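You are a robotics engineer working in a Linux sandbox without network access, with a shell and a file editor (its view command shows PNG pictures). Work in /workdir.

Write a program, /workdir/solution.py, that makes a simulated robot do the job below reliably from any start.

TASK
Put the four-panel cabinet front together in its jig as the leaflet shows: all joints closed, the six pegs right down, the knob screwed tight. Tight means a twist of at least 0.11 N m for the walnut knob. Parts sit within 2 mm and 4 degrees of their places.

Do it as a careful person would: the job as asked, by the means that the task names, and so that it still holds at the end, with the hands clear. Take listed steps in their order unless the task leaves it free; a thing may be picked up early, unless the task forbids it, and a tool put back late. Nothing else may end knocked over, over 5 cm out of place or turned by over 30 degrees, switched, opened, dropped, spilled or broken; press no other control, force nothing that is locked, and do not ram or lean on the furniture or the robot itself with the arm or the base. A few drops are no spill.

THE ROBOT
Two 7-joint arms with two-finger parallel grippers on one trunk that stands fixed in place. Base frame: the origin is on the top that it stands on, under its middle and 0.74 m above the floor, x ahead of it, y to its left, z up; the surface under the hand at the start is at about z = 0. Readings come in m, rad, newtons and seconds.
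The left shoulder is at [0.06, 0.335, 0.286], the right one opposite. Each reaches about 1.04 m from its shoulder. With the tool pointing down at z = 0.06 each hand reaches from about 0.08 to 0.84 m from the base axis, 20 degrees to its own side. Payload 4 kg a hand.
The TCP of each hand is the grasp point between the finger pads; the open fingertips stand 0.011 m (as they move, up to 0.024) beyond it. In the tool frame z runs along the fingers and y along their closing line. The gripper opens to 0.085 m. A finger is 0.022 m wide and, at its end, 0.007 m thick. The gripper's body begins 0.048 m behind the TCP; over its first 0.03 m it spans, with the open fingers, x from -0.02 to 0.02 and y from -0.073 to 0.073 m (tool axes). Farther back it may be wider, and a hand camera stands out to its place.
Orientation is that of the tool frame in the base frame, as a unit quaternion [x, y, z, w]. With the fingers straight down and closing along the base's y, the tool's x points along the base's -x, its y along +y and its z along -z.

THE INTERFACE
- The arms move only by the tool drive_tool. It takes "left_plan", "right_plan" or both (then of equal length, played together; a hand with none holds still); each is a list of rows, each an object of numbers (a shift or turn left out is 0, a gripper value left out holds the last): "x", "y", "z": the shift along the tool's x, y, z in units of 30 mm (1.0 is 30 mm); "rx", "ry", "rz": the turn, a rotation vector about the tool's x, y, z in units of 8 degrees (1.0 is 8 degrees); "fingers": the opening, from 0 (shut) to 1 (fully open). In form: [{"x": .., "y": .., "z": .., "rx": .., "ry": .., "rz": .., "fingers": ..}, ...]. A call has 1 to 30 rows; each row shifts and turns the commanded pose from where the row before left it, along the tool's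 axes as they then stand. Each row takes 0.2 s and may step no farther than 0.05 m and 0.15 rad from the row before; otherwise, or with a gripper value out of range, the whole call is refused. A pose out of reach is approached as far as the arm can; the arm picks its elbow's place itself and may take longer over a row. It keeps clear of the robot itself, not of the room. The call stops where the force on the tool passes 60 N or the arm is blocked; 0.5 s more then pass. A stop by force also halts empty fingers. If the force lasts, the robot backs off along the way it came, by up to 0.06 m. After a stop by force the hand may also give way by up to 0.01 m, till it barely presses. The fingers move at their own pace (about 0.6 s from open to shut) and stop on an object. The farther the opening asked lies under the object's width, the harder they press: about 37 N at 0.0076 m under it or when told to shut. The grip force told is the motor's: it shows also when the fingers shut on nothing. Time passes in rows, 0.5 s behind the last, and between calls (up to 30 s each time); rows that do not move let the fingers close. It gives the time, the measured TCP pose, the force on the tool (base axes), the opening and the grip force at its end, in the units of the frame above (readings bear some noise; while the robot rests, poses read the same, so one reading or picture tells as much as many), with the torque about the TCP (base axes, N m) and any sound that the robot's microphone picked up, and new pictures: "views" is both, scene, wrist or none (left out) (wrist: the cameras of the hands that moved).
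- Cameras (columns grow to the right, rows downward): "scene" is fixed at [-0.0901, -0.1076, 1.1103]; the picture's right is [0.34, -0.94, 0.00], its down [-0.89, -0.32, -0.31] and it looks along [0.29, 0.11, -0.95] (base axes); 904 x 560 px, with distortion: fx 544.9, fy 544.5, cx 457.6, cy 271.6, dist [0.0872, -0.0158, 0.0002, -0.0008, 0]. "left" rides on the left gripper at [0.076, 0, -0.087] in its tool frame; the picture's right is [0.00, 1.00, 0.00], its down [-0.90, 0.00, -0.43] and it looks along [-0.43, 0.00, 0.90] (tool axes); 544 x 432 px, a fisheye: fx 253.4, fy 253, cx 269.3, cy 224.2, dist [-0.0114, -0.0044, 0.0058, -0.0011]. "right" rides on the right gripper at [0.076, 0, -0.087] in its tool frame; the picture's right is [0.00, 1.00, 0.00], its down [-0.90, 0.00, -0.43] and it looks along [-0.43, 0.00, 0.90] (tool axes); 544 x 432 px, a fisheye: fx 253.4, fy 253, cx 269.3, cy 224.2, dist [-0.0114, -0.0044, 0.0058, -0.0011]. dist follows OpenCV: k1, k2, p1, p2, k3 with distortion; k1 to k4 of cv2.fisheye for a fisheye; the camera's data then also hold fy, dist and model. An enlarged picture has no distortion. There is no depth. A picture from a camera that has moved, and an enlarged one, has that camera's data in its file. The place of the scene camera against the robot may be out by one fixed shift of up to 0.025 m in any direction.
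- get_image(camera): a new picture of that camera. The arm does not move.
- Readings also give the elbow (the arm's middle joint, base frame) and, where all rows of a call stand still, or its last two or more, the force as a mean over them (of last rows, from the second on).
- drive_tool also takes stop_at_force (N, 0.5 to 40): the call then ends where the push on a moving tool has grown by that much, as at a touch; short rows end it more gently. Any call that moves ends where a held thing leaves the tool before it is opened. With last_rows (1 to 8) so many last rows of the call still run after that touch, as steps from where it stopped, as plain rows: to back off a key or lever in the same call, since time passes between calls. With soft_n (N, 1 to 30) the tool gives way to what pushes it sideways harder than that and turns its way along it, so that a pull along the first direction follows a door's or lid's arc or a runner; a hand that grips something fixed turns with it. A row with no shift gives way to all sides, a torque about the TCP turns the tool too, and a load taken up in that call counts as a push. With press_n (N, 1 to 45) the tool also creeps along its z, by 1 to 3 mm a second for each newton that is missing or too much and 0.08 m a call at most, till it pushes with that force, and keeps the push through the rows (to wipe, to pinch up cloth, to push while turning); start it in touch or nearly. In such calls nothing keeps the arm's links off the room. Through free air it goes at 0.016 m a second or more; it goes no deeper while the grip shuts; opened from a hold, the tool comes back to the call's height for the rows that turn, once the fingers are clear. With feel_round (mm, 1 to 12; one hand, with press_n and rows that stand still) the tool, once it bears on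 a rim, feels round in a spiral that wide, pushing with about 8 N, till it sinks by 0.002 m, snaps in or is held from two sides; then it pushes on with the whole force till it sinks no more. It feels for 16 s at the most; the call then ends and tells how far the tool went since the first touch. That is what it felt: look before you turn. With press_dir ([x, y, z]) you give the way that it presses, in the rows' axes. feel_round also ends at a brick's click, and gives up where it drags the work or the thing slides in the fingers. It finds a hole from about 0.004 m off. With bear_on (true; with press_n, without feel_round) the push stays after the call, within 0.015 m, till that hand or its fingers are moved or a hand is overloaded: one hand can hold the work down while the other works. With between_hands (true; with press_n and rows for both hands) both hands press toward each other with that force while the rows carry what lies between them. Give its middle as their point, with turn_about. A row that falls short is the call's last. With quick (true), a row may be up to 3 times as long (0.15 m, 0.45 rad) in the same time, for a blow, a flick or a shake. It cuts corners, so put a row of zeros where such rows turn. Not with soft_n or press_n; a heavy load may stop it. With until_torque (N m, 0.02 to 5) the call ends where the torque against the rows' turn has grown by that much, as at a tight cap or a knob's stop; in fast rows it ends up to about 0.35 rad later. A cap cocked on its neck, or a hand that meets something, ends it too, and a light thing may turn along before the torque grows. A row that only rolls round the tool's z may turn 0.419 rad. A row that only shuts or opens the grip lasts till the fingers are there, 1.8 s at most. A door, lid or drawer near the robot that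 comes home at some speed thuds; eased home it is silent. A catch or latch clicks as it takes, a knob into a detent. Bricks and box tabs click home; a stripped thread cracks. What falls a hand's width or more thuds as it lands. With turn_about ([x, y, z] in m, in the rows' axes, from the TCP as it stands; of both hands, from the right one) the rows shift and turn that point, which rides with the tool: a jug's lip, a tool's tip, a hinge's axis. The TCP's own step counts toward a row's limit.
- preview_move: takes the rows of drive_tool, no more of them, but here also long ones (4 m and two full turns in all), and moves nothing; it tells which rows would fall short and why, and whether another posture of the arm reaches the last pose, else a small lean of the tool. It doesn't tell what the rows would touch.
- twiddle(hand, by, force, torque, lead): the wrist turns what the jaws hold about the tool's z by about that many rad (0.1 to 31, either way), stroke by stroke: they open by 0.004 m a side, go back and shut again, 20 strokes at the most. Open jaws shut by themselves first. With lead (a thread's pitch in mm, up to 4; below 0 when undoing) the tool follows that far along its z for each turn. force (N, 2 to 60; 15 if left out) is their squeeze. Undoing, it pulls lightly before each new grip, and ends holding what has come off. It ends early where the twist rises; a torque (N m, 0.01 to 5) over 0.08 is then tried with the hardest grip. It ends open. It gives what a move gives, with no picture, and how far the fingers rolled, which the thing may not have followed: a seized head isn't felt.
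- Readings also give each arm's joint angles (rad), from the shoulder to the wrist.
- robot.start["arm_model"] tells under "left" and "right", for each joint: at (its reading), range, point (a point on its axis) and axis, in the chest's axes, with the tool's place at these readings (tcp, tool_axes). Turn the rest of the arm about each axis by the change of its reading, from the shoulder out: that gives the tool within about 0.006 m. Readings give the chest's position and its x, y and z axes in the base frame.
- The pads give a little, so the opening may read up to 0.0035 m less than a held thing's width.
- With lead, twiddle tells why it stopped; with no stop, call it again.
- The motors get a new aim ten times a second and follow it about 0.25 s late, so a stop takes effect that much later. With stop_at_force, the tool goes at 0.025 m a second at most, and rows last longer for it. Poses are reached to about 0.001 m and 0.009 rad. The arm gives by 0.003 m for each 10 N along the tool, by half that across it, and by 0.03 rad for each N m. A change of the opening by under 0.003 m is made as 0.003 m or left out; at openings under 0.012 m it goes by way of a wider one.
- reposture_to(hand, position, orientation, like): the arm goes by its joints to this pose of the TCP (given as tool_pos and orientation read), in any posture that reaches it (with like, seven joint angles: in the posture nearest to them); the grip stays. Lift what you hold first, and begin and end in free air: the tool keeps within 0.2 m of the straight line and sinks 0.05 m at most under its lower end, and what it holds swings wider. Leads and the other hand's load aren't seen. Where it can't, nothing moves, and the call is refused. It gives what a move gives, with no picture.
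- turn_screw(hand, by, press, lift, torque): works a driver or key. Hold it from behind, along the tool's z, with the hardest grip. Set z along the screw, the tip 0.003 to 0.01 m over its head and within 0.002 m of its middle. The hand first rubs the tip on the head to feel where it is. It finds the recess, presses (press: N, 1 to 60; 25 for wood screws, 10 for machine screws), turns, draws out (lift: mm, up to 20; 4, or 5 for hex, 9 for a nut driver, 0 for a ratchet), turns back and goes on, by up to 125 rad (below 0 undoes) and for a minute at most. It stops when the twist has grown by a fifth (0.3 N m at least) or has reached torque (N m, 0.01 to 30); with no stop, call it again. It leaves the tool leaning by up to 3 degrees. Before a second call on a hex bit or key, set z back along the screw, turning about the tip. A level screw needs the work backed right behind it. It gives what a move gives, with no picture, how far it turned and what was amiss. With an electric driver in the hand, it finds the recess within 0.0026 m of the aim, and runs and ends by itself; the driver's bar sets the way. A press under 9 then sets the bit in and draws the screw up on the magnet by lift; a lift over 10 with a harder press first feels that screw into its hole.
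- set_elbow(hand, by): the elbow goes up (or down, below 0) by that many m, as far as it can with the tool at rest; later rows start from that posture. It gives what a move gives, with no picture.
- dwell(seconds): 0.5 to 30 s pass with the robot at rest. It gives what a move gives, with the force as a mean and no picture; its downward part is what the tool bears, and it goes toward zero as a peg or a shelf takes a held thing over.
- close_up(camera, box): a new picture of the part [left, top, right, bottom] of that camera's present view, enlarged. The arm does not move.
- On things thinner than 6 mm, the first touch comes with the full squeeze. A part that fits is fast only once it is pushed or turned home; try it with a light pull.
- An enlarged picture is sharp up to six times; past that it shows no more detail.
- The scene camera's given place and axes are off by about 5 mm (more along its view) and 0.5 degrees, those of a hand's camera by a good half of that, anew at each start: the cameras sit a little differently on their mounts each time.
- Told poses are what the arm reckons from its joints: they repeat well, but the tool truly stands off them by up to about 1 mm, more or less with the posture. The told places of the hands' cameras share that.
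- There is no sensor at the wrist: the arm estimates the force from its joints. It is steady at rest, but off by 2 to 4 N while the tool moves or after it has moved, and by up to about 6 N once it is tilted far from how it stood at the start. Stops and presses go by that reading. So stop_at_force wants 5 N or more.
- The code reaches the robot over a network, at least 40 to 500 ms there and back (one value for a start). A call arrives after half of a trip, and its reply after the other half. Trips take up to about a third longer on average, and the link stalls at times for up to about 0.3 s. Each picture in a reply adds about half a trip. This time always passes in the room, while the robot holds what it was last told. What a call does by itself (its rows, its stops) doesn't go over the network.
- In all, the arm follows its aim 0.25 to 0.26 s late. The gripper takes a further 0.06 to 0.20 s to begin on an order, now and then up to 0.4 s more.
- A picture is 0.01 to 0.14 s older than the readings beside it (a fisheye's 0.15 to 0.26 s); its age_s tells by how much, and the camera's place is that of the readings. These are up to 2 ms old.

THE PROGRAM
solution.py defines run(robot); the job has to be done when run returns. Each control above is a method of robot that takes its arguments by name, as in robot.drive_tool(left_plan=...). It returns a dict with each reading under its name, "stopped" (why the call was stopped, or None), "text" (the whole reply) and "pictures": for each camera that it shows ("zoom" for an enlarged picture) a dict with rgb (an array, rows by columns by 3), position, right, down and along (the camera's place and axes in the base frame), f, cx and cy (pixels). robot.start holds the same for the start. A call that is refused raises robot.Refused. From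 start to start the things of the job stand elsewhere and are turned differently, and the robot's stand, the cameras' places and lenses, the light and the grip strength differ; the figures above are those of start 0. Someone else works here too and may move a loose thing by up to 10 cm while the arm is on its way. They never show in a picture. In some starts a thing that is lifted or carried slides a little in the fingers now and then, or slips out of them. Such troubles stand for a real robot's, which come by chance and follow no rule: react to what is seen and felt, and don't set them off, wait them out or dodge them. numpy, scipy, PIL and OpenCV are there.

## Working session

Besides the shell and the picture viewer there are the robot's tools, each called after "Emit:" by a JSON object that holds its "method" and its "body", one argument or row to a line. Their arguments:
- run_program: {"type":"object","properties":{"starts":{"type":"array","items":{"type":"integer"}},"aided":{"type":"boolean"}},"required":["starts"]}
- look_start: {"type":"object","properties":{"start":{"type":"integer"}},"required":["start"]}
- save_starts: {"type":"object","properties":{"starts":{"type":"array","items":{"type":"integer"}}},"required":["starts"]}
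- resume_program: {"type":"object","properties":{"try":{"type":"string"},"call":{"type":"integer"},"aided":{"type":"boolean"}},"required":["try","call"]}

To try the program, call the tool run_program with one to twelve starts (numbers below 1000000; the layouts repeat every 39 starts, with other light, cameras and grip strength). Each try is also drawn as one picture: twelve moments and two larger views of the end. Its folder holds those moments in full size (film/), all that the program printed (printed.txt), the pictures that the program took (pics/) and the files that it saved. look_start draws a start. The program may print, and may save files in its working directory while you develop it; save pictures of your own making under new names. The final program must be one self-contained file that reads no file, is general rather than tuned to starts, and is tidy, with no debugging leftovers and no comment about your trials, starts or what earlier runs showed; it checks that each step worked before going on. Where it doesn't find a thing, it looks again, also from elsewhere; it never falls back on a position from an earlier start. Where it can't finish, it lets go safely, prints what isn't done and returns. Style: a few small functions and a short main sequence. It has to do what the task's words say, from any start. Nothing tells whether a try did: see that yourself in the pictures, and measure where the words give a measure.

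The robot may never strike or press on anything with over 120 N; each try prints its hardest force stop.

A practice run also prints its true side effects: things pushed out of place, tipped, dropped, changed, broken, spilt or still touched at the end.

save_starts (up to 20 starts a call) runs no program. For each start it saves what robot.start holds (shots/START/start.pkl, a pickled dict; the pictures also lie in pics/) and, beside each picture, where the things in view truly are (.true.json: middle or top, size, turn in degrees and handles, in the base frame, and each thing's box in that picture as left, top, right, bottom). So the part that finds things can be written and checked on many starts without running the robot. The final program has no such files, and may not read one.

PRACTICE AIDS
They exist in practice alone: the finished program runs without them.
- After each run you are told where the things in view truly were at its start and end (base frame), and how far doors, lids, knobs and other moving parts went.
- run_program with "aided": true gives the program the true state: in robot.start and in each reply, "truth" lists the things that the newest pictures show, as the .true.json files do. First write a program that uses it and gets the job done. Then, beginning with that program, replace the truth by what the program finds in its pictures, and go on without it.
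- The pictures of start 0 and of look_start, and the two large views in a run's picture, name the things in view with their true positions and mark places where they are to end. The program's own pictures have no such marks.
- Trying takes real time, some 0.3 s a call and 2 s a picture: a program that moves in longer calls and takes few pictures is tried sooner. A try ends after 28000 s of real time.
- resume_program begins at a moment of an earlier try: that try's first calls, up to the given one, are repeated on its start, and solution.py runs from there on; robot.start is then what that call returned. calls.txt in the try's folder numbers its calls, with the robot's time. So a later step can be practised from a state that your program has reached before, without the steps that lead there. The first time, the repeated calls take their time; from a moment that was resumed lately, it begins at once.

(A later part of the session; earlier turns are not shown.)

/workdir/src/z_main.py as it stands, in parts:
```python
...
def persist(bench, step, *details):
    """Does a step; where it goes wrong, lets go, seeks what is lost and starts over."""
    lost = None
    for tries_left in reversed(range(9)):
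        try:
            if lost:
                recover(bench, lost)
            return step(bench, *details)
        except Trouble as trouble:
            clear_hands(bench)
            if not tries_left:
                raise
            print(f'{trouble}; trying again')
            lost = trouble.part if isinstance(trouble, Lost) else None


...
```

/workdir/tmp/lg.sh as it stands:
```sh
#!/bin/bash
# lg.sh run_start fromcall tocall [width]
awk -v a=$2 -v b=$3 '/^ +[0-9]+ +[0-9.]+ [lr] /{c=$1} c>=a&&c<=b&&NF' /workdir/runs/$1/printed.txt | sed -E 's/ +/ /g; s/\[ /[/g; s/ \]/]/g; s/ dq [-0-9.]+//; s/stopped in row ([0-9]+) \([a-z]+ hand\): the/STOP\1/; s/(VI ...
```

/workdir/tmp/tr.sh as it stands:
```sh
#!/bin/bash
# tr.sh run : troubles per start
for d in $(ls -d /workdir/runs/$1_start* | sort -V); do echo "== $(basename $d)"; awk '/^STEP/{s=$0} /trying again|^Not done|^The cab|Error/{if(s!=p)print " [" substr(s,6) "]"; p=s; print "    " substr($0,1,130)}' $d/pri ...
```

Emit:
{"method": "run_program", "body": {
  "starts": [2,43,49,69,71,82,85,88,93,97,104,112],
  "aided": true
}}

```text
start 2: the program ran to its end; ended at 506 s after 255 calls; force stops 0; side effects: none; picture: runs/016_start2/film.png
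truly, at the start (base frame, m): plain stile middle [0.187, 0.136, 0.01], turned -163.0 degrees; knob stile middle [0.504, 0.203, 0.014], turned -179.0 degrees; end rail middle [0.485, 0.326, 0.01], turned -152.0 degrees; double-grooved rail middle [0.426, 0.141, 0.01], turned -99.0 degrees; end rail middle [0.251, 0.321, 0.01], turned -12.0 degrees; muntin bar middle [0.487, -0.605, 0.01], turned -96.0 degrees; raised panel middle [0.326, -0.323, 0.01], turned -87.0 degrees; raised panel middle [0.207, -0.34, 0.01], turned -68.0 degrees; muntin bar middle [0.22, -0.562, 0.01], turned 24.0 degrees; raised panel middle [0.333, -0.455, 0.01], turned -87.0 degrees; raised panel middle [0.228, -0.466, 0.01], turned -98.0 degrees; draw peg middle [0.409, -0.329, 0.029], turned -90.0 degrees; draw peg middle [0.409, -0.364, 0.029], turned -90.0 degrees; draw peg middle [0.409, -0.399, 0.029], turned -90.0 degrees; draw peg middle [0.409, -0.434, 0.029], turned -90.0 degrees; draw peg middle [0.409, -0.469, 0.029], turned -90.0 degrees
truly, at the end (base frame, m): plain stile middle [0.422, -0.098, 0.022], turned -90.0 degrees; knob stile middle [0.504, 0.203, 0.014], turned -179.0 degrees; end rail middle [0.353, 0.016, 0.022], turned -90.0 degrees; double-grooved rail middle [0.353, -0.098, 0.022], turned -90.0 degrees; end rail middle [0.353, -0.212, 0.022], turned 90.0 degrees; muntin bar middle [0.487, -0.605, 0.01], turned -96.0 degrees; raised panel middle [0.386, -0.041, 0.022], turned 90.0 degrees; raised panel middle [0.207, -0.34, 0.01], turned -68.0 degrees; muntin bar middle [0.22, -0.562, 0.01], turned 24.0 degrees; raised panel middle [0.347, -0.153, 0.022], turned 14.0 degrees; raised panel middle [0.246, -0.155, 0.022], turned 90.0 degrees; draw peg middle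 [0.409, -0.329, 0.029], turned -90.0 degrees; draw peg middle [0.409, -0.364, 0.029], turned -90.0 degrees; draw peg middle [0.409, -0.399, 0.029], turned -90.0 degrees; draw peg middle [0.409, -0.434, 0.029], turned -90.0 degrees; draw peg middle [0.409, -0.469, 0.029], turned -90.0 degrees

start 43: the program ran to its end; ended at 1535 s after 626 calls; force stops 0; side effects: none; picture: runs/016_start43/film.png
truly, at the start (base frame, m): plain stile middle [0.381, 0.099, 0.01], turned 0.0 degrees; knob stile middle [0.429, 0.177, 0.014], turned -2.0 degrees; end rail middle [0.185, 0.214, 0.01], turned -118.0 degrees; double-grooved rail middle [0.527, 0.316, 0.01], turned -39.0 degrees; end rail middle [0.319, 0.389, 0.01], turned 22.0 degrees; muntin bar middle [0.54, -0.372, 0.01], turned 45.0 degrees; raised panel middle [0.338, -0.342, 0.01], turned -84.0 degrees; raised panel middle [0.202, -0.345, 0.01], turned -97.0 degrees; muntin bar middle [0.509, -0.595, 0.01], turned -25.0 degrees; raised panel middle [0.337, -0.463, 0.01], turned -90.0 degrees; raised panel middle [0.183, -0.478, 0.01], turned -95.0 degrees; draw peg middle [0.427, -0.317, 0.029], turned -92.0 degrees; draw peg middle [0.426, -0.352, 0.029], turned -92.0 degrees; draw peg middle [0.425, -0.387, 0.029], turned -92.0 degrees; draw peg middle [0.424, -0.422, 0.029], turned -92.0 degrees; draw peg middle [0.423, -0.457, 0.029], turned -92.0 degrees
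truly, at the end (base frame, m): plain stile middle [0.422, -0.098, 0.022], turned -90.0 degrees; knob stile middle [0.285, -0.098, 0.026], turned 90.0 degrees; end rail middle [0.354, 0.016, 0.022], turned -90.0 degrees; double-grooved rail middle [0.353, -0.098, 0.022], turned -90.0 degrees; end rail middle [0.353, -0.212, 0.022], turned 90.0 degrees; muntin bar middle [0.353, -0.155, 0.022], turned -90.0 degrees; raised panel middle [0.384, -0.155, 0.022], turned 90.0 degrees; raised panel middle [0.321, -0.155, 0.022], turned -90.0 degrees; muntin bar middle [0.353, -0.041, 0.022], turned 89.0 degrees; raised panel middle [0.385, -0.041, 0.022], turned 89.0 degrees; raised panel middle [0.322, -0.041, 0.022], turned 89.0 degrees; draw peg middle [0.417, -0.212, 0.035], turned -57.0 degrees; draw peg middle [0.417, -0.098, 0.035], turned -56.0 degrees; draw peg middle [0.416, 0.015, 0.035], turned -57.0 degrees; draw peg middle [0.291, 0.017, 0.035], turned -35.0 degrees; draw peg middle [0.291, -0.097, 0.035], turned 11.0 degrees

start 49: the program ran to its end; ended at 987 s after 480 calls; force stops 0; side effects: none; picture: runs/016_start49/film.png
truly, at the start (base frame, m): plain stile middle [0.372, 0.206, 0.01], turned -2.0 degrees; knob stile middle [0.374, 0.273, 0.014], turned -3.0 degrees; end rail middle [0.088, 0.186, 0.01], turned -176.0 degrees; double-grooved rail middle [0.214, 0.448, 0.01], turned -11.0 degrees; end rail middle [0.646, 0.379, 0.01], turned 118.0 degrees; muntin bar middle [0.183, -0.23, 0.01], turned -100.0 degrees; raised panel middle [0.389, -0.234, 0.01], turned -72.0 degrees; raised panel middle [0.278, -0.238, 0.01], turned -99.0 degrees; muntin bar middle [0.422, -0.352, 0.01], turned -89.0 degrees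; raised panel middle [0.346, -0.355, 0.01], turned -91.0 degrees; raised panel middle [0.24, -0.366, 0.01], turned -102.0 degrees; draw peg middle [0.496, -0.165, 0.029], turned -97.0 degrees; draw peg middle [0.492, -0.2, 0.029], turned -97.0 degrees; draw peg middle [0.488, -0.234, 0.029], turned -97.0 degrees; draw peg middle [0.483, -0.269, 0.029], turned -97.0 degrees; draw peg middle [0.479, -0.304, 0.029], turned -97.0 degrees
truly, at the end (base frame, m): plain stile middle [0.422, 0.002, 0.022], turned -90.0 degrees; knob stile middle [0.285, 0.003, 0.026], turned 90.0 degrees; end rail middle [0.354, 0.116, 0.022], turned -90.0 degrees; double-grooved rail middle [0.353, 0.002, 0.022], turned -90.0 degrees; end rail middle [0.353, -0.112, 0.022], turned 90.0 degrees; muntin bar middle [0.354, -0.055, 0.022], turned -89.0 degrees; raised panel middle [0.386, -0.055, 0.022], turned 90.0 degrees; raised panel middle [0.322, 0.059, 0.022], turned -89.0 degrees; muntin bar middle [0.353, 0.059, 0.022], turned 91.0 degrees; raised panel middle [0.386, 0.059, 0.022], turned 90.0 degrees; raised panel middle [0.321, -0.055, 0.022], turned -90.0 degrees; draw peg middle [0.417, -0.112, 0.035], turned -91.0 degrees; draw peg middle [0.498, -0.046, 0.004], turned -47.0 degrees; draw peg middle [0.487, -0.234, 0.029], turned -97.0 degrees; draw peg middle [0.483, -0.269, 0.029], turned -97.0 degrees; draw peg middle [0.475, -0.339, 0.029], turned -97.0 degrees

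start 69: the program ran to its end; ended at 897 s after 478 calls; force stops 0; side effects: none; picture: runs/016_start69/film.png
truly, at the start (base frame, m): plain stile middle [0.415, 0.198, 0.01], turned 1.0 degrees; knob stile middle [0.35, 0.273, 0.014], turned 2.0 degrees; end rail middle [0.27, 0.348, 0.01], turned 76.0 degrees; double-grooved rail middle [0.652, 0.344, 0.01], turned -158.0 degrees; end rail middle [0.269, 0.503, 0.01], turned 151.0 degrees; muntin bar middle [0.214, -0.479, 0.01], turned 160.0 degrees; raised panel middle [0.345, -0.238, 0.01], turned -101.0 degrees; raised panel middle [0.256, -0.237, 0.01], turned -95.0 degrees; muntin bar middle [0.138, -0.101, 0.01], turned -24.0 degrees; raised panel middle [0.335, -0.372, 0.01], turned -91.0 degrees; raised panel middle [0.162, -0.37, 0.01], turned -97.0 degrees; draw peg middle [0.461, -0.242, 0.029], turned -101.0 degrees; draw peg middle [0.455, -0.276, 0.029], turned -101.0 degrees; draw peg middle [0.448, -0.31, 0.029], turned -101.0 degrees; draw peg middle [0.441, -0.345, 0.029], turned -101.0 degrees; draw peg middle [0.434, -0.379, 0.029], turned -101.0 degrees
truly, at the end (base frame, m): plain stile middle [0.422, 0.002, 0.022], turned -90.0 degrees; knob stile middle [0.285, 0.002, 0.026], turned 90.0 degrees; end rail middle [0.353, -0.112, 0.022], turned 90.0 degrees; double-grooved rail middle [0.353, 0.002, 0.022], turned 90.0 degrees; end rail middle [0.354, 0.116, 0.022], turned -90.0 degrees; muntin bar middle [0.353, 0.059, 0.022], turned -90.0 degrees; raised panel middle [0.386, 0.059, 0.022], turned -90.0 degrees; raised panel middle [0.321, 0.059, 0.022], turned -90.0 degrees; muntin bar middle [0.353, -0.055, 0.022], turned -91.0 degrees; raised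 panel middle [0.386, -0.056, 0.022], turned 90.0 degrees; raised panel middle [0.321, -0.056, 0.022], turned -90.0 degrees; draw peg middle [0.417, -0.112, 0.035], turned -89.0 degrees; draw peg middle [0.417, 0.002, 0.035], turned -88.0 degrees; draw peg middle [0.417, 0.116, 0.035], turned -60.0 degrees; draw peg middle [0.454, -0.276, 0.029], turned -90.0 degrees; draw peg middle [0.434, -0.379, 0.029], turned -101.0 degrees

start 71: the program ran to its end; ended at 886 s after 503 calls; force stops 0; side effects: none; picture: runs/016_start71/film.png
truly, at the start (base frame, m): plain stile middle [0.373, 0.162, 0.01], turned 0.0 degrees; knob stile middle [0.244, 0.391, 0.014], turned -53.0 degrees; end rail middle [0.171, 0.179, 0.01], turned 6.0 degrees; double-grooved rail middle [0.578, 0.268, 0.01], turned -8.0 degrees; end rail middle [0.429, 0.392, 0.01], turned 124.0 degrees; muntin bar middle [0.593, -0.406, 0.01], turned 89.0 degrees; raised panel middle [0.323, -0.288, 0.01], turned -90.0 degrees; raised panel middle [0.179, -0.175, 0.01], turned -88.0 degrees; muntin bar middle [0.16, -0.452, 0.01], turned 11.0 degrees; raised panel middle [0.376, -0.402, 0.01], turned -81.0 degrees; raised panel middle [0.179, -0.317, 0.01], turned -68.0 degrees; draw peg middle [0.46, -0.264, 0.029], turned -90.0 degrees; draw peg middle [0.46, -0.299, 0.029], turned -90.0 degrees; draw peg middle [0.46, -0.334, 0.029], turned -90.0 degrees; draw peg middle [0.46, -0.369, 0.029], turned -90.0 degrees; draw peg middle [0.46, -0.404, 0.029], turned -90.0 degrees
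truly, at the end (base frame, m):

start 82: the program ran to its end; ended at 771 s after 438 calls; force stops 0; side effects: none; picture: runs/016_start82/film.png
truly, at the start (base frame, m): plain stile middle [0.381, 0.099, 0.01], turned 0.0 degrees; knob stile middle [0.429, 0.177, 0.014], turned -2.0 degrees; end rail middle [0.185, 0.214, 0.01], turned -118.0 degrees; double-grooved rail middle [0.527, 0.316, 0.01], turned -39.0 degrees; end rail middle [0.319, 0.389, 0.01], turned 22.0 degrees; muntin bar middle [0.54, -0.372, 0.01], turned 45.0 degrees; raised panel middle [0.338, -0.342, 0.01], turned -84.0 degrees; raised panel middle [0.202, -0.345, 0.01], turned -97.0 degrees; muntin bar middle [0.509, -0.595, 0.01], turned -25.0 degrees; raised panel middle [0.337, -0.463, 0.01], turned -90.0 degrees; raised panel middle [0.183, -0.478, 0.01], turned -95.0 degrees; draw peg middle [0.427, -0.317, 0.029], turned -92.0 degrees; draw peg middle [0.426, -0.352, 0.029], turned -92.0 degrees; draw peg middle [0.425, -0.387, 0.029], turned -92.0 degrees; draw peg middle [0.424, -0.422, 0.029], turned -92.0 degrees; draw peg middle [0.423, -0.457, 0.029], turned -92.0 degrees
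truly, at the end (base frame, m): plain stile middle [0.422, -0.099, 0.022], turned -90.0 degrees; knob stile middle [0.285, -0.098, 0.026], turned 90.0 degrees; end rail middle [0.353, -0.212, 0.022], turned 90.0 degrees; double-grooved rail middle [0.353, -0.098, 0.022], turned -90.0 degrees; end rail middle [0.353, 0.016, 0.022], turned -90.0 degrees; muntin bar middle [0.354, -0.155, 0.022], turned -90.0 degrees; raised panel middle [0.385, -0.155, 0.022], turned 90.0 degrees; raised panel middle [0.322, -0.155, 0.022], turned -91.0 degrees; muntin bar middle [0.354, -0.041, 0.022], turned 90.0 degrees; raised panel middle [0.386, -0.041, 0.022], turned 90.0 degrees; raised panel middle [0.322, -0.041, 0.022], turned 91.0 degrees; draw peg middle [0.417, -0.212, 0.035], turned -59.0 degrees; draw peg middle [0.468, -0.192, 0.004], turned 174.0 degrees; draw peg middle [0.424, -0.388, 0.029], turned -91.0 degrees; draw peg middle [0.423, -0.423, 0.029], turned -91.0 degrees; draw peg middle [0.423, -0.458, 0.029], turned -91.0 degrees

start 85: the program ran to its end; ended at 1288 s after 592 calls; force stops 0; side effects: none; picture: runs/016_start85/film.png
truly, at the start (base frame, m): plain stile middle [0.391, 0.202, 0.01], turned -1.0 degrees; knob stile middle [0.411, 0.274, 0.014], turned -1.0 degrees; end rail middle [0.178, 0.466, 0.01], turned 103.0 degrees; double-grooved rail middle [0.576, 0.365, 0.01], turned 123.0 degrees; end rail middle [0.442, 0.411, 0.01], turned 178.0 degrees; muntin bar middle [0.12, -0.034, 0.01], turned -11.0 degrees; raised panel middle [0.403, -0.23, 0.01], turned -74.0 degrees; raised panel middle [0.166, -0.248, 0.01], turned -82.0 degrees; muntin bar middle [0.649, -0.345, 0.01], turned -144.0 degrees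; raised panel middle [0.357, -0.362, 0.01], turned -100.0 degrees; raised panel middle [0.19, -0.374, 0.01], turned -113.0 degrees; draw peg middle [0.499, -0.117, 0.029], turned -96.0 degrees; draw peg middle [0.495, -0.151, 0.029], turned -96.0 degrees; draw peg middle [0.491, -0.186, 0.029], turned -96.0 degrees; draw peg middle [0.487, -0.221, 0.029], turned -96.0 degrees; draw peg middle [0.484, -0.256, 0.029], turned -96.0 degrees
truly, at the end (base frame, m): plain stile middle [0.422, 0.002, 0.022], turned -90.0 degrees; knob stile middle [0.284, 0.001, 0.026], turned 90.0 degrees; end rail middle [0.353, -0.112, 0.022], turned 91.0 degrees; double-grooved rail middle [0.353, 0.001, 0.022], turned 90.0 degrees; end rail middle [0.353, 0.115, 0.022], turned -90.0 degrees; muntin bar middle [0.353, 0.059, 0.022], turned 91.0 degrees; raised panel middle [0.386, -0.055, 0.022], turned 90.0 degrees; raised panel middle [0.322, 0.059, 0.022], turned -90.0 degrees; muntin bar middle [0.354, -0.055, 0.022], turned -90.0 degrees; raised panel middle [0.386, 0.059, 0.022], turned -90.0 degrees; raised panel middle [0.321, -0.056, 0.022], turned -90.0 degrees; draw peg middle [0.417, 0.002, 0.035], turned -91.0 degrees; draw peg middle [0.417, 0.116, 0.035], turned -63.0 degrees; draw peg middle [0.29, 0.115, 0.035], turned -61.0 degrees; draw peg middle [0.289, 0.0, 0.035], turned -58.0 degrees; draw peg middle [0.29, -0.114, 0.035], turned -59.0 degrees

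start 88: the program ran to its end; ended at 1433 s after 606 calls; force stops 0; side effects: none; picture: runs/016_start88/film.png
truly, at the start (base frame, m): plain stile middle [0.372, 0.206, 0.01], turned -2.0 degrees; knob stile middle [0.374, 0.273, 0.014], turned -3.0 degrees; end rail middle [0.088, 0.186, 0.01], turned -176.0 degrees; double-grooved rail middle [0.214, 0.448, 0.01], turned -11.0 degrees; end rail middle [0.646, 0.379, 0.01], turned 118.0 degrees; muntin bar middle [0.183, -0.23, 0.01], turned -100.0 degrees; raised panel middle [0.39, -0.234, 0.01], turned -72.0 degrees; raised panel middle [0.278, -0.238, 0.01], turned -99.0 degrees; muntin bar middle [0.422, -0.352, 0.01], turned -89.0 degrees; raised panel middle [0.346, -0.354, 0.01], turned -91.0 degrees; raised panel middle [0.24, -0.366, 0.01], turned -102.0 degrees; draw peg middle [0.496, -0.165, 0.029], turned -97.0 degrees; draw peg middle [0.492, -0.199, 0.029], turned -97.0 degrees; draw peg middle [0.488, -0.234, 0.029], turned -97.0 degrees; draw peg middle [0.484, -0.269, 0.029], turned -97.0 degrees; draw peg middle [0.479, -0.304, 0.029], turned -97.0 degrees
truly, at the end (base frame, m): plain stile middle [0.422, 0.003, 0.022], turned -90.0 degrees; knob stile middle [0.284, 0.001, 0.026], turned 90.0 degrees; end rail middle [0.353, 0.116, 0.022], turned -90.0 degrees; double-grooved rail middle [0.353, 0.002, 0.022], turned -90.0 degrees; end rail middle [0.353, -0.112, 0.022], turned 90.0 degrees; muntin bar middle [0.353, -0.055, 0.022], turned -89.0 degrees; raised panel middle [0.386, -0.055, 0.022], turned 90.0 degrees; raised panel middle [0.321, 0.059, 0.022], turned -90.0 degrees; muntin bar middle [0.354, 0.059, 0.022], turned 90.0 degrees; raised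 panel middle [0.386, 0.059, 0.022], turned 90.0 degrees; raised panel middle [0.321, -0.055, 0.022], turned -90.0 degrees; draw peg middle [0.417, -0.112, 0.035], turned -93.0 degrees; draw peg middle [0.416, 0.002, 0.035], turned -89.0 degrees; draw peg middle [0.417, 0.117, 0.035], turned -59.0 degrees; draw peg middle [0.289, 0.116, 0.035], turned -58.0 degrees; draw peg middle [0.289, 0.002, 0.035], turned -28.0 degrees

start 93: the program ran to its end; ended at 552 s after 322 calls; force stops 0; side effects: none; picture: runs/016_start93/film.png
truly, at the start (base frame, m): plain stile middle [0.365, 0.188, 0.01], turned 13.0 degrees; knob stile middle [0.29, 0.465, 0.014], turned 21.0 degrees; end rail middle [0.301, 0.284, 0.01], turned -96.0 degrees; double-grooved rail middle [0.485, 0.296, 0.01], turned -96.0 degrees; end rail middle [0.514, 0.389, 0.01], turned -85.0 degrees; muntin bar middle [0.55, -0.339, 0.01], turned -76.0 degrees; raised panel middle [0.346, -0.282, 0.01], turned -78.0 degrees; raised panel middle [0.146, -0.238, 0.01], turned -106.0 degrees; muntin bar middle [0.432, -0.563, 0.01], turned 52.0 degrees; raised panel middle [0.364, -0.4, 0.01], turned -88.0 degrees; raised panel middle [0.215, -0.436, 0.01], turned -64.0 degrees; draw peg middle [0.43, -0.253, 0.029], turned -78.0 degrees; draw peg middle [0.437, -0.287, 0.029], turned -78.0 degrees; draw peg middle [0.444, -0.321, 0.029], turned -78.0 degrees; draw peg middle [0.451, -0.356, 0.029], turned -78.0 degrees; draw peg middle [0.458, -0.39, 0.029], turned -78.0 degrees
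truly, at the end (base frame, m): plain stile middle [0.422, -0.048, 0.022], turned -90.0 degrees; knob stile middle [0.29, 0.465, 0.014], turned 21.0 degrees; end rail middle [0.353, -0.163, 0.022], turned 90.0 degrees; double-grooved rail middle [0.353, -0.048, 0.022], turned -89.0 degrees; end rail middle [0.353, 0.066, 0.022], turned -90.0 degrees; muntin bar middle [0.353, 0.009, 0.022], turned 91.0 degrees; raised panel middle [0.386, -0.105, 0.022], turned 90.0 degrees; raised panel middle [0.146, -0.238, 0.01], turned -106.0 degrees; muntin bar middle [0.348, -0.112, 0.032], turned -90.0 degrees; raised panel middle [0.386, 0.009, 0.022], turned 90.0 degrees; raised panel middle [0.215, -0.436, 0.01], turned -64.0 degrees; draw peg middle [0.43, -0.253, 0.029], turned -78.0 degrees; draw peg middle [0.437, -0.287, 0.029], turned -78.0 degrees; draw peg middle [0.444, -0.321, 0.029], turned -78.0 degrees; draw peg middle [0.451, -0.356, 0.029], turned -78.0 degrees; drilled peg block middle [0.448, -0.339, 0.012], turned -78.0 degrees

start 97: the program ran to its end; ended at 322 s after 172 calls; force stops 0; side effects: none; picture: runs/016_start97/film.png
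truly, at the start (base frame, m): plain stile middle [0.316, 0.352, 0.01], turned -12.0 degrees; knob stile middle [0.167, 0.111, 0.014], turned -99.0 degrees; end rail middle [0.392, 0.544, 0.01], turned -95.0 degrees; double-grooved rail middle [0.562, 0.409, 0.01], turned -93.0 degrees; end rail middle [0.309, 0.467, 0.01], turned -85.0 degrees; muntin bar middle [0.112, -0.15, 0.01], turned 82.0 degrees; raised panel middle [0.396, -0.137, 0.01], turned -92.0 degrees; raised panel middle [0.235, -0.137, 0.01], turned -106.0 degrees; muntin bar middle [0.394, -0.258, 0.01], turned -96.0 degrees; raised panel middle [0.328, -0.261, 0.01], turned -99.0 degrees; raised panel middle [0.214, -0.275, 0.01], turned -90.0 degrees; draw peg middle [0.464, -0.131, 0.029], turned -88.0 degrees; draw peg middle [0.466, -0.166, 0.029], turned -88.0 degrees; draw peg middle [0.467, -0.201, 0.029], turned -88.0 degrees; draw peg middle [0.468, -0.236, 0.029], turned -88.0 degrees; draw peg middle [0.469, -0.271, 0.029], turned -88.0 degrees
truly, at the end (base frame, m): plain stile middle [0.471, 0.342, 0.01], turned 0.0 degrees; knob stile middle [0.167, 0.111, 0.014], turned -99.0 degrees; end rail middle [0.392, 0.544, 0.01], turned -95.0 degrees; double-grooved rail middle [0.562, 0.409, 0.01], turned -93.0 degrees; end rail middle [0.309, 0.467, 0.01], turned -85.0 degrees; muntin bar middle [0.112, -0.15, 0.01], turned 82.0 degrees; raised panel middle [0.396, -0.137, 0.01], turned -92.0 degrees; raised panel middle [0.235, -0.137, 0.01], turned -106.0 degrees; muntin bar middle [0.394, -0.258, 0.01], turned -96.0 degrees; raised panel middle [0.328, -0.261, 0.01], turned -99.0 degrees; raised panel middle [0.214, -0.275, 0.01], turned -90.0 degrees; draw peg middle [0.464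, -0.131, 0.029], turned -88.0 degrees; draw peg middle [0.466, -0.166, 0.029], turned -88.0 degrees; draw peg middle [0.467, -0.201, 0.029], turned -88.0 degrees; draw peg middle [0.468, -0.236, 0.029], turned -88.0 degrees; draw peg middle [0.469, -0.271, 0.029], turned -88.0 degrees

start 104: the program ran to its end; ended at 731 s after 345 calls; force stops 0; side effects: none; picture: runs/016_start104/film.png
truly, at the start (base frame, m): plain stile middle [0.119, 0.175, 0.01], turned 11.0 degrees; knob stile middle [0.319, 0.286, 0.014], turned -2.0 degrees; end rail middle [0.175, 0.417, 0.01], turned -83.0 degrees; double-grooved rail middle [0.53, 0.424, 0.01], turned -56.0 degrees; end rail middle [0.259, 0.353, 0.01], turned 97.0 degrees; muntin bar middle [0.599, -0.355, 0.01], turned 54.0 degrees; raised panel middle [0.371, -0.234, 0.01], turned -90.0 degrees; raised panel middle [0.121, -0.106, 0.01], turned -124.0 degrees; muntin bar middle [0.266, -0.421, 0.01], turned -53.0 degrees; raised panel middle [0.368, -0.36, 0.01], turned -89.0 degrees; raised panel middle [0.191, -0.263, 0.01], turned -122.0 degrees; draw peg middle [0.456, -0.199, 0.029], turned -86.0 degrees; draw peg middle [0.458, -0.234, 0.029], turned -86.0 degrees; draw peg middle [0.46, -0.269, 0.029], turned -86.0 degrees; draw peg middle [0.462, -0.304, 0.029], turned -86.0 degrees; draw peg middle [0.465, -0.339, 0.029], turned -86.0 degrees
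truly, at the end (base frame, m): plain stile middle [0.422, 0.002, 0.022], turned -90.0 degrees; knob stile middle [0.319, 0.286, 0.014], turned -2.0 degrees; end rail middle [0.353, -0.112, 0.022], turned 90.0 degrees; double-grooved rail middle [0.353, 0.002, 0.022], turned -90.0 degrees; end rail middle [0.353, 0.116, 0.022], turned -90.0 degrees; muntin bar middle [0.151, 0.083, 0.011], turned -90.0 degrees; raised panel middle [0.386, 0.059, 0.022], turned -90.0 degrees; raised panel middle [0.121, -0.106, 0.01], turned -124.0 degrees; muntin bar middle [0.353, 0.059, 0.022], turned 91.0 degrees; raised panel middle [0.386, -0.055, 0.022], turned 90.0 degrees; raised panel middle [0.191, -0.263, 0.01], turned -122.0 degrees; draw peg middle [0.456, -0.199, 0.029], turned -86.0 degrees; draw peg middle [0.458, -0.234, 0.029], turned -86.0 degrees; draw peg middle [0.46, -0.269, 0.029], turned -86.0 degrees; draw peg middle [0.462, -0.304, 0.029], turned -86.0 degrees; draw peg middle [0.465, -0.339, 0.029], turned -86.0 degrees

start 112: the program ran to its end; ended at 1000 s after 452 calls; force stops 0; side effects: none; picture: runs/016_start112/film.png
truly, at the start (base frame, m): plain stile middle [0.228, 0.206, 0.01], turned 13.0 degrees; knob stile middle [0.493, 0.017, 0.014], turned 84.0 degrees; end rail middle [0.297, 0.334, 0.01], turned -66.0 degrees; double-grooved rail middle [0.424, 0.382, 0.01], turned -7.0 degrees; end rail middle [0.492, 0.229, 0.01], turned -92.0 degrees; muntin bar middle [0.175, 0.017, 0.01], turned -37.0 degrees; raised panel middle [0.377, -0.277, 0.01], turned -86.0 degrees; raised panel middle [0.275, -0.286, 0.01], turned -73.0 degrees; muntin bar middle [0.088, -0.174, 0.01], turned -84.0 degrees; raised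 panel middle [0.349, -0.413, 0.01], turned -67.0 degrees; raised panel middle [0.223, -0.422, 0.01], turned -107.0 degrees; draw peg middle [0.5, -0.274, 0.029], turned -101.0 degrees; draw peg middle [0.493, -0.308, 0.029], turned -101.0 degrees; draw peg middle [0.487, -0.342, 0.029], turned -101.0 degrees; draw peg middle [0.481, -0.377, 0.029], turned -101.0 degrees; draw peg middle [0.474, -0.411, 0.029], turned -101.0 degrees
truly, at the end (base frame, m): plain stile middle [0.422, -0.048, 0.022], turned -90.0 degrees; knob stile middle [0.285, -0.048, 0.026], turned 90.0 degrees; end rail middle [0.353, -0.162, 0.022], turned 90.0 degrees; double-grooved rail middle [0.353, -0.048, 0.022], turned -90.0 degrees; end rail middle [0.354, 0.066, 0.022], turned -90.0 degrees; muntin bar middle [0.354, 0.009, 0.022], turned -90.0 degrees; raised panel middle [0.386, 0.01, 0.022], turned -90.0 degrees; raised panel middle [0.321, 0.009, 0.022], turned -90.0 degrees; muntin bar middle [0.353, -0.105, 0.022], turned -90.0 degrees; raised panel middle [0.386, -0.105, 0.022], turned 90.0 degrees; raised panel middle [0.321, -0.105, 0.022], turned -90.0 degrees; draw peg middle [0.507, -0.212, 0.004], turned 5.0 degrees; draw peg middle [0.494, -0.308, 0.029], turned -101.0 degrees; draw peg middle [0.487, -0.342, 0.029], turned -101.0 degrees; draw peg middle [0.481, -0.377, 0.029], turned -101.0 degrees; draw peg middle [0.474, -0.411, 0.029], turned -101.0 degrees
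```

```bash
cd /workdir; sed -i 's/trying again|^Not done/trying again|^DROPPED|^Not done/' tmp/tr.sh; tmp/tr.sh 016 | sed 's/; trying again//; s/ clock [0-9.]*//' | cut -c1-120
```

```text
== 016_start2
x[install call 47 plain stile 0]
xthe plain stile slipped out of the fingers
xthe fallen stile had to be rolled over
xthe plain stile or something else was in the way of the fingers
xthe stile had to be laid aside
x[install call 193 panel 57]
x2    the panel slipped out of the fingers
x[install call 244 panel -57]
x8    no hand can get at the panel
xNot done, because no hand can get at the panel. Not fitted: knob stile, muntin, muntin, panel, panel, panel, knob, peg,
== 016_start43
x[install call 48 plain stile 0]
x2    the stile is not where it was seen
xa stile is not to be found
x2    the rail is not where it was seen
xthe rail had to be laid aside
x[install call 193 middle rail 0]
xthe middle rail is not where it was thought to be
x[screw_knob call 552]
xDROPPED ON PURPOSE knob [ 418.8 -481.5  139.5]
xthe knob slipped out of the fingers
xthe fallen knob is not where it was thought to be
xthe fallen knob had to be laid aside
x[close_up_joints call 620 knob stile 0]
xThe cabinet front is together.
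== 016_start49
x[install call 50 plain stile 0]
xthe plain stile slipped out of the fingers
x[install call 141 end rail -114]
xthe end rail had to be drawn clear
xthe end rail or something else was in the way of the fingers
x[install call 346 knob stile 0]
xthe knob stile slipped out of the fingers
x[drive_peg call 400]
xDROPPED ON PURPOSE peg [444.3 -47.2 161.9]
xthe peg slipped out of the fingers
x7    the peg was not between the fingers
xNot done, because the peg was not between the fingers. Not fitted: knob, peg, peg, peg, peg, peg.
== 016_start69
x[install call 106 end rail 114]
xthe end rail slipped out of the fingers
x[install call 263 panel 57]
xDROPPED ON PURPOSE panel [257.1 -41.4 132.2]
xthe panel slipped out of the fingers
x[install call 299 panel -57]
xthe panel had to be drawn clear
x[drive_peg call 416]
xDROPPED ON PURPOSE peg [ 460.8 -234.7  161.2]
xthe peg slipped out of the fingers
xthe peg was not between the fingers
x3    the peg is not where it was thought to be
xthe peg was not between the fingers
x2    the peg is not where it was thought to be
xNot done, because the peg was not between the fingers. Not fitted: knob, peg, peg, peg.
== 016_start71
x[install call 105 end rail 114]
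xDROPPED ON PURPOSE rail [428.1 306.5 131.7]
xthe end rail slipped out of the fingers
x[install call 210 muntin 57]
xDROPPED ON PURPOSE muntin [ 512.  -163.4  227.3]
xthe muntin slipped out of the fingers
x[install call 312 panel -57]
xthe panel had to be drawn clear
x[install call 350 knob stile 0]
xthe knob stile slipped out of the fingers
x[drive_peg call 423]
xDROPPED ON PURPOSE peg [ 490.3 -199.8  161.8]
xthe peg slipped out of the fingers
x7    the peg was not between the fingers
xNot done, because the peg was not between the fingers. Not fitted: knob, peg, peg, peg, peg.
== 016_start82
x[install call 126 end rail -114]
xDROPPED ON PURPOSE rail [279.7 104.2 128.4]
xthe end rail slipped out of the fingers
x[drive_peg call 358]
xDROPPED ON PURPOSE peg [ 428.6 -134.2  163.3]
xthe peg slipped out of the fingers
x7    the peg was not between the fingers
xNot done, because the peg was not between the fingers. Not fitted: knob, peg, peg, peg, peg, peg.
== 016_start85
x[install call 87 middle rail 0]
xDROPPED ON PURPOSE rail [339.4  12.6 135.5]
xthe middle rail slipped out of the fingers
x[install call 255 panel 57]
xthe panel slipped out of the fingers
x[install call 316 knob stile 0]
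xthe knob stile slipped out of the fingers
x[screw_knob call 459]
xDROPPED ON PURPOSE knob [ 346.6 -340.3  130.8]
xthe knob slipped out of the fingers
xthe fallen knob had to be laid aside
xthe knob is not where it was thought to be
xthe fallen knob is not where it was thought to be
xthe fallen knob had to be laid aside
x3    the fallen knob is not where it was thought to be
xNot done, because the fallen knob is not where it was thought to be. Not fitted: knob.
== 016_start88
x[install call 108 end rail 114]
xthe end rail was not between the fingers
x[install call 143 end rail -114]
xthe end rail had to be drawn clear
x[screw_knob call 457]
xDROPPED ON PURPOSE knob [327.3  23.9 162.1]
xthe knob slipped out of the fingers
x7    the fallen knob is not where it was thought to be
xNot done, because the fallen knob is not where it was thought to be. Not fitted: knob.
== 016_start93
x[install call 121 end rail -114]
xDROPPED ON PURPOSE rail [389.4 146.  135. ]
x2    the end rail slipped out of the fingers
x[install call 220 muntin 57]
xthe muntin slipped out of the fingers
xDROPPED ON PURPOSE muntin [305.3 -17.9 136.7]
xthe muntin slipped out of the fingers
x[install call 268 muntin -57]
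x8    the muntin did not go home
xNot done, because the muntin did not go home. Not fitted: knob stile, muntin, panel, panel, knob, peg, peg, peg, peg, p
== 016_start97
x[install call 48 plain stile 0]
xthe plain stile slipped out of the fingers
xthe fallen stile had to be laid aside
xthe fallen stile was not between the fingers
xthe fallen stile had to be rolled over
xthe plain stile is not where it was thought to be
xthe stile had to be laid aside
xthe plain stile is not where it was thought to be
xthe stile had to be laid aside
xNot done, because the plain stile is not where it was thought to be. Not fitted: knob stile, plain stile, middle rail, 
== 016_start104
x[install call 230 muntin -57]
xDROPPED ON PURPOSE muntin [ 516.4 -193.2  230. ]
xthe muntin slipped out of the fingers
xDROPPED ON PURPOSE muntin [272.7 -78.3 138. ]
xthe muntin slipped out of the fingers
x6    the fallen muntin had to be laid aside
xNot done, because the fallen muntin had to be laid aside. Not fitted: knob stile, muntin, panel, panel, knob, peg, peg,
== 016_start112
x[install call 48 plain stile 0]
xthe plain stile slipped out of the fingers
x[install call 161 panel 57]
x2    the panel slipped out of the fingers
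x[install call 285 panel 57]
xDROPPED ON PURPOSE panel [255.7 -26.4 137.8]
xthe panel slipped out of the fingers
x[drive_peg call 371]
xDROPPED ON PURPOSE peg [ 458.4 -206.   162.3]
xthe peg slipped out of the fingers
x7    the peg was not between the fingers
xNot done, because the peg was not between the fingers. Not fitted: knob, peg, peg, peg, peg, peg, peg.
```

```bash
cd /workdir; tmp/lg.sh 016_start2 47 110 160 | grep -vE '^ *[0-9]+ [0-9.]+ [lr] (move|let_go|come_down)' | head -60; echo; tmp/lg.sh 016_start97 48 175 160 | grep -E 'VIEW|MEAS|again|left the|fingers|BAND' | head -70
```

```text
 VIEW 24 look_at
 MEASURE v24 stile True moved [-0.4 -0.5] -1.5 jig [192.03 301.58] 0.6 | knob stile off [-0.4 0.5] 179.5 z [0.0, 0.028] tilt 0
 VIEW 25 look_at
 MEASURE v25 stile True moved [-7.67 0.99] -1.3 jig [-124.17 233.74] 16.8 | plain stile off [0.33 -0.01] 179.7 z [0.0, 0.02] tilt 0
 VIEW 26 look_at
 MEASURE v26 rail True moved [-0.88 1.54] -1.7 jig [173.41 423.6] 118.3 | end rail off [0.12 -0.46] -179.7 z [0.0, 0.02] tilt 0
BAND 0.5312705
 VIEW 27 look_at
 MEASURE v27 rail True moved [-1.18 0.73] 0.0 jig [172.23 424.33] 118.3 | end rail off [-1.07 0.26] -179.7 z [0.0, 0.02] tilt 0
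BAND -0.002895832
 58 125.3 l REPOSTURE [-0.55 0.85 -0.54 1.37 0.46 1.05 0.98] -> [-1.32 -0.05 0. 2.41 0. 0.78 -2.87] got [-1.22 -0.05 0.1 2.41 0. 0.78 -2.87] 
 VIEW 28 look_at
 MEASURE v28 rail True moved [-3.31 -0.58] 1.9 jig [-60. 418.24] 77.9 | end rail off [0.69 -0.58] -0.1 z [0.0, 0.02] tilt 0
BAND -0.023952484
 VIEW 29 check_place
 MEASURE v29 stile plain stile True moved [-0.1 -0.38] -0.1 jig [-124.27 233.36] 16.7 | plain stile off [0.24 -0.4] 179.6 z [0.0, 0.02] tilt 0
 66 145.3 r feel come_down n 6 to [187.2 135.6 26.7] err [0.46 -0. 0.1] [-1. 6. 1.] w 42.5 F [0.2 0. 0.5] 
 67 146.4 r fingers 0.0 err [0.46 -0.3 -0.1] w 32.0 F [0.2 -1.8 1.] 
 68 148.3 r go bring n 5 to [187.2 135.6 126.7] err [0.66 -0.1 0.5] [4. -1. 1.] w 0.0 F [0.2 0.1 -0.3] STOP5 held thing left the tool;
the plain stile slipped out of the fingers; trying again
 VIEW 30 look_at
 VIEW 31 look_at
 MEASURE v31 stile False moved [0. 0.] 0.0 jig [-137.54 265.74] 14.1 | plain stile off [-2. -2.] 179.0 z [0.0, 0.032] tilt 90
 MEASURE v31 fallen stile True moved [2.08 2.81] 1.2 jig [-135.46 268.55] 15.3 | plain stile off [0.08 0.81] -179.8 z [0.0, 0.032] tilt 90
 VIEW 32 check_place
 MEASURE v32 fallen stile True moved [-0.06 -0.53] -0.2 jig [-135.53 268.02] 15.1 | plain stile off [0.02 0.27] -180.0 z [0.0, 0.032] tilt 90
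 77 163.6 r feel come_down n 6 to [180.8 171.6 42.7] err [0.09 -0.06 -0.06] [3. 3. -1.] w 30.4 F [-0.1 0.7 0.9] 
 78 164.9 r fingers 0.0 err [0.09 -0.06 0.14] w 19.9 F [0. 0.8 1.1] 
 79 167.9 r feel roll_over n12 to [190.6 135. 33.8] err [-0.14 0.42 0.5] [1. 1. -5.] w 19.9 F [-0.5 2.1 -0.6] 
 80 170.8 r roll_over set_right n10 to [206.7 107.1 167.5] err [0.35 0.13 0.7] [-4. -2. -4.] w 25.7 F [-1.6 1.8 0.8] 
the fallen stile had to be rolled over; trying again
 82 178.5 r REPOSTURE [-0.34 1.01 -1.51 2.09 0.31 0.5 -0.73] -> [1.3 0.36 0. 1.59 -0. 1.19 0.27] got [1.28 0.36 -0.03 1.59 0.01 1.19 0.26] 
 VIEW 33 look_at
 VIEW 34 look_at
 MEASURE v34 stile True moved [1.18 -0.17] -0.8 jig [-130.34 253.58] 15.2 | plain stile off [0.18 -0.17] -179.8 z [0.0, 0.02] tilt 0
 VIEW 35 look_at
 MEASURE v35 stile True moved [0.24 0.27] 0.0 jig [-130.11 253.86] 15.2 | plain stile off [0.42 0.1] -179.8 z [0.0, 0.02] tilt 0
 VIEW 36 check_place
 MEASURE v36 stile plain stile True moved [-0.7 -0.87] -0.1 jig [-130.81 252.99] 15.1 | plain stile off [-0.28 -0.76] -179.9 z [0.0, 0.02] tilt 0
 91 190.1 r feel come_down n 6 to [180.7 155.2 26.7] err [-0.52 1.66 9.5] [10. -3. 6.] w 42.1 F [0.3 -0.2 2.6] STOP6 force on the tool changed
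the plain stile or something else was in the way of the fingers; trying again
 VIEW 37 look_at
 VIEW 38 look_at
 MEASURE v38 stile True moved [-5.05 -0.91] 1.0 jig [-223.6 276.74] 17.1 | plain stile off [-0.05 1.09] -180.0 z [0.0, 0.02] tilt 0
 MEASURE v38 fallen stile False moved [0. 0.] 0.0 jig [-223.6 276.74] 17.1 | plain stile off [-0.05 1.09] -180.0 z [0.0, 0.02] tilt 0
 VIEW 39 set_right
 VIEW 40 check_place
 MEASURE v40 stile True moved [-5.41 -2.17] 1.0 jig [-223.96 275.48] 17.1 | plain stile off [-0.41 -0.17] -180.0 z [0.0, 0.02] tilt 0
 101 207.6 r feel come_down n 6 to [87.6 177.8 26.7] err [0.21 0.27 -0.2] [1. 4. -4.] w 53.8 F [-0.4 0.8 1.2] 
 102 208.9 r fingers 0.0 err [0.31 -0.13 0.3] w 32.0 F [0.8 1.7 -1.1] 
 103 210.7 r go bring n 5 to [87.6 177.8 126.7] err [0.41 -0.23 0.7] [3. -4. -2.] w 32.0 F [1. -0.1 -0.1] 
 105 216.0 r go set_down n 4 to [111.5 102.3 48.7] err [0.03 -0.02 -0.3] [1. 1. 1.] w 32.0 F [0.1 0.5 -0.1] 
 106 217.7 r feel set_down n 5 to [111.5 102.3 26.7] err [-0.17 0.38 0.7] [1. 1. 1.] w 32.0 F [0.7 -1.8 0.] 
the stile had to be laid aside; trying again
 VIEW 41 look_at
 VIEW 42 look_at
 MEASURE v42 stile True moved [-0.2 2.9] 0.2 jig [-200.67 199.58] 90.3 | plain stile off [-0.2 -0.1] -179.8 z [0.0, 0.02] tilt 0
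 VIEW 43 look_at
 MEASURE v43 stile True moved [0.2 -0.2] -0.2 jig [-200.47 199.38] 90.1 | plain stile off [0. -0.3] -180.0 z [0.0, 0.02] tilt 0

 VIEW 24 look_at
 MEASURE v24 stile True moved [-0.66 0.3] -1.0 jig [-144.52 9.37] 81.0 | knob stile off [0.34 0.3] 180.0 z [0.0, 0.028] tilt 0
 VIEW 25 look_at
 MEASURE v25 stile True moved [-1.14 -2.01] 0.3 jig [4.73 250.23] 168.4 | plain stile off [0.86 -0.01] -179.7 z [0.0, 0.02] tilt 0
 VIEW 26 look_at
 MEASURE v26 rail True moved [1.13 -1.33] 1.2 jig [249.93 308.19] 177.3 | double-grooved rail off [0.13 0.67] -179.8 z [0.0, 0.02] tilt 0
BAND 1.2462838
 VIEW 27 look_at
 MEASURE v27 rail True moved [-0.19 -0.19] -0.2 jig [249.74 307.99] 177.1 | double-grooved rail off [-0.06 0.48] -179.9 z [0.0, 0.02] tilt 0
BAND 0.81321573
 VIEW 28 look_at
 MEASURE v28 rail True moved [-0.07 1.31] -1.4 jig [80.58 442.63] 174.7 | end rail off [0.93 0.31] 179.6 z [0.0, 0.02] tilt 0
BAND 1.0561168
 VIEW 29 look_at
 MEASURE v29 rail True moved [-3.02 -1.22] 0.9 jig [-3.28 365.] 5.0 | end rail off [-0.02 -0.22] -0.1 z [0.0, 0.02] tilt 0
BAND -0.015517235
 VIEW 30 check_place
 MEASURE v30 stile plain stile True moved [-0.7 0.04] -0.1 jig [4.03 250.27] 168.3 | plain stile off [0.16 0.03] -179.8 z [0.0, 0.02] tilt 0
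 66 130.1 l fingers 0.0 err [0.08 0.41 0.3] w 31.8 F [1.2 -0.8 0.4] 
 67 131.8 l go bring n 5 to [345.5 345.9 126.7] err [0.98 -0.09 0.8] [4. -2. -2.] w 11.9 F [0.6 -0.8 -0.8] STOP5 held thing left the tool; 
the plain stile slipped out of the fingers; trying again
 VIEW 31 look_at
 VIEW 32 look_at
 MEASURE v32 stile False moved [0. 0.] 0.0 jig [11.85 264.24] 164.1 | plain stile off [-3. -2.] -180.0 z [0.0, 0.032] tilt 90
 MEASURE v32 fallen stile True moved [4.16 1.82] 0.1 jig [16.02 266.07] 164.1 | plain stile off [1.16 -0.18] -179.9 z [0.0, 0.032] tilt 90
 VIEW 33 check_place
 MEASURE v33 fallen stile True moved [-0.69 0.14] 0.1 jig [15.33 266.21] 164.2 | plain stile off [0.48 -0.04] -179.8 z [0.0, 0.032] tilt 90
 77 150.1 l fingers 0.0 err [-0.48 0.04 -0.29] w 19.9 F [-0.5 -1. 3.3] 
the fallen stile had to be laid aside; trying again
 VIEW 34 look_at
 VIEW 35 looks
 VIEW 36 looks
 VIEW 37 looks
 VIEW 38 looks
 VIEW 39 looks
 VIEW 40 looks
 VIEW 41 look_at
 MEASURE v41 stile False moved [0. 0.] 0.0 jig [161.88 240.41] 2.1 | plain stile off [2. 0.] 2.0 z [0.0, 0.032] tilt 90
 MEASURE v41 fallen stile True moved [-0.7 -0.5] -1.9 jig [161.19 239.91] 0.2 | plain stile off [1.3 -0.5] 0.1 z [0.0, 0.032] tilt 90
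 VIEW 42 check_place
 MEASURE v42 fallen stile True moved [-0.2 0.7] 0.0 jig [160.98 240.61] 0.2 | plain stile off [1.1 0.2] 0.1 z [0.0, 0.032] tilt 90
 106 210.9 l fingers 0.0 err [0.33 -0.31 -0.46] w 0.0 F [0.4 0.5 1.4] 
the fallen stile was not between the fingers; trying again
 VIEW 43 look_at
 VIEW 44 look_at
 MEASURE v44 stile False moved [0. 0.] 0.0 jig [92.93 198.34] 2.1 | plain stile off [-1. 1.] 1.0 z [0.0, 0.032] tilt 90
 MEASURE v44 fallen stile True moved [0.95 -1.05] -1.0 jig [93.88 197.29] 1.1 | plain stile off [-0.05 -0.05] 0.0 z [0.0, 0.032] tilt 90
 VIEW 45 check_place
 MEASURE v45 fallen stile True moved [0.3 -0.24] -0.1 jig [94.18 197.05] 1.0 | plain stile off [0.25 -0.29] -0.1 z [0.0, 0.032] tilt 90
 116 231.3 l fingers 0.0 err [-0.25 0.19 0.21] w 19.9 F [-0.6 0.9 1.3] 
the fallen stile had to be rolled over; trying again
 VIEW 46 look_at
 VIEW 47 look_at
 MEASURE v47 stile True moved [7.6 -0.13] -0.7 jig [94.5 225.21] 1.3 | plain stile off [0.6 -0.13] 0.3 z [0.0, 0.02] tilt 180
 VIEW 48 look_at
 MEASURE v48 stile True moved [-0.42 0.69] -0.1 jig [94.09 225.9] 1.2 | plain stile off [0.19 0.56] 0.1 z [0.0, 0.02] tilt 180
 VIEW 49 check_place
 MEASURE v49 stile plain stile False moved [0. 0.] 0.0 jig [94.09 225.9] 1.2 | plain stile off [0.19 0.56] 0.1 z [0.0, 0.02] tilt 180
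the plain stile is not where it was thought to be; trying again
 VIEW 50 look_at
 VIEW 51 look_at
 MEASURE v51 stile True moved [7.3 0.06] -0.9 jig [94.2 225.4] 1.2 | plain stile off [0.3 0.06] 0.1 z [0.0, 0.02] tilt 180
 MEASURE v51 fallen stile False moved [0. 0.] 0.0 jig [94.2 225.4] 1.2 | plain stile off [0.3 0.06] 0.1 z [0.0, 0.02] tilt 180
 VIEW 52 set_right
 VIEW 53 check_place
 MEASURE v53 stile True moved [-1.5 -0.22] -0.9 jig [94.4 225.12] 1.2 | plain stile off [0.5 -0.22] 0.1 z [0.0, 0.02] tilt 180
 137 267.5 l fingers 0.0 err [-0.3 0.42 0.2] w 31.8 F [-0.3 -1.3 1.] 
the stile had to be laid aside; trying again
 VIEW 54 look_at
 VIEW 55 look_at
```

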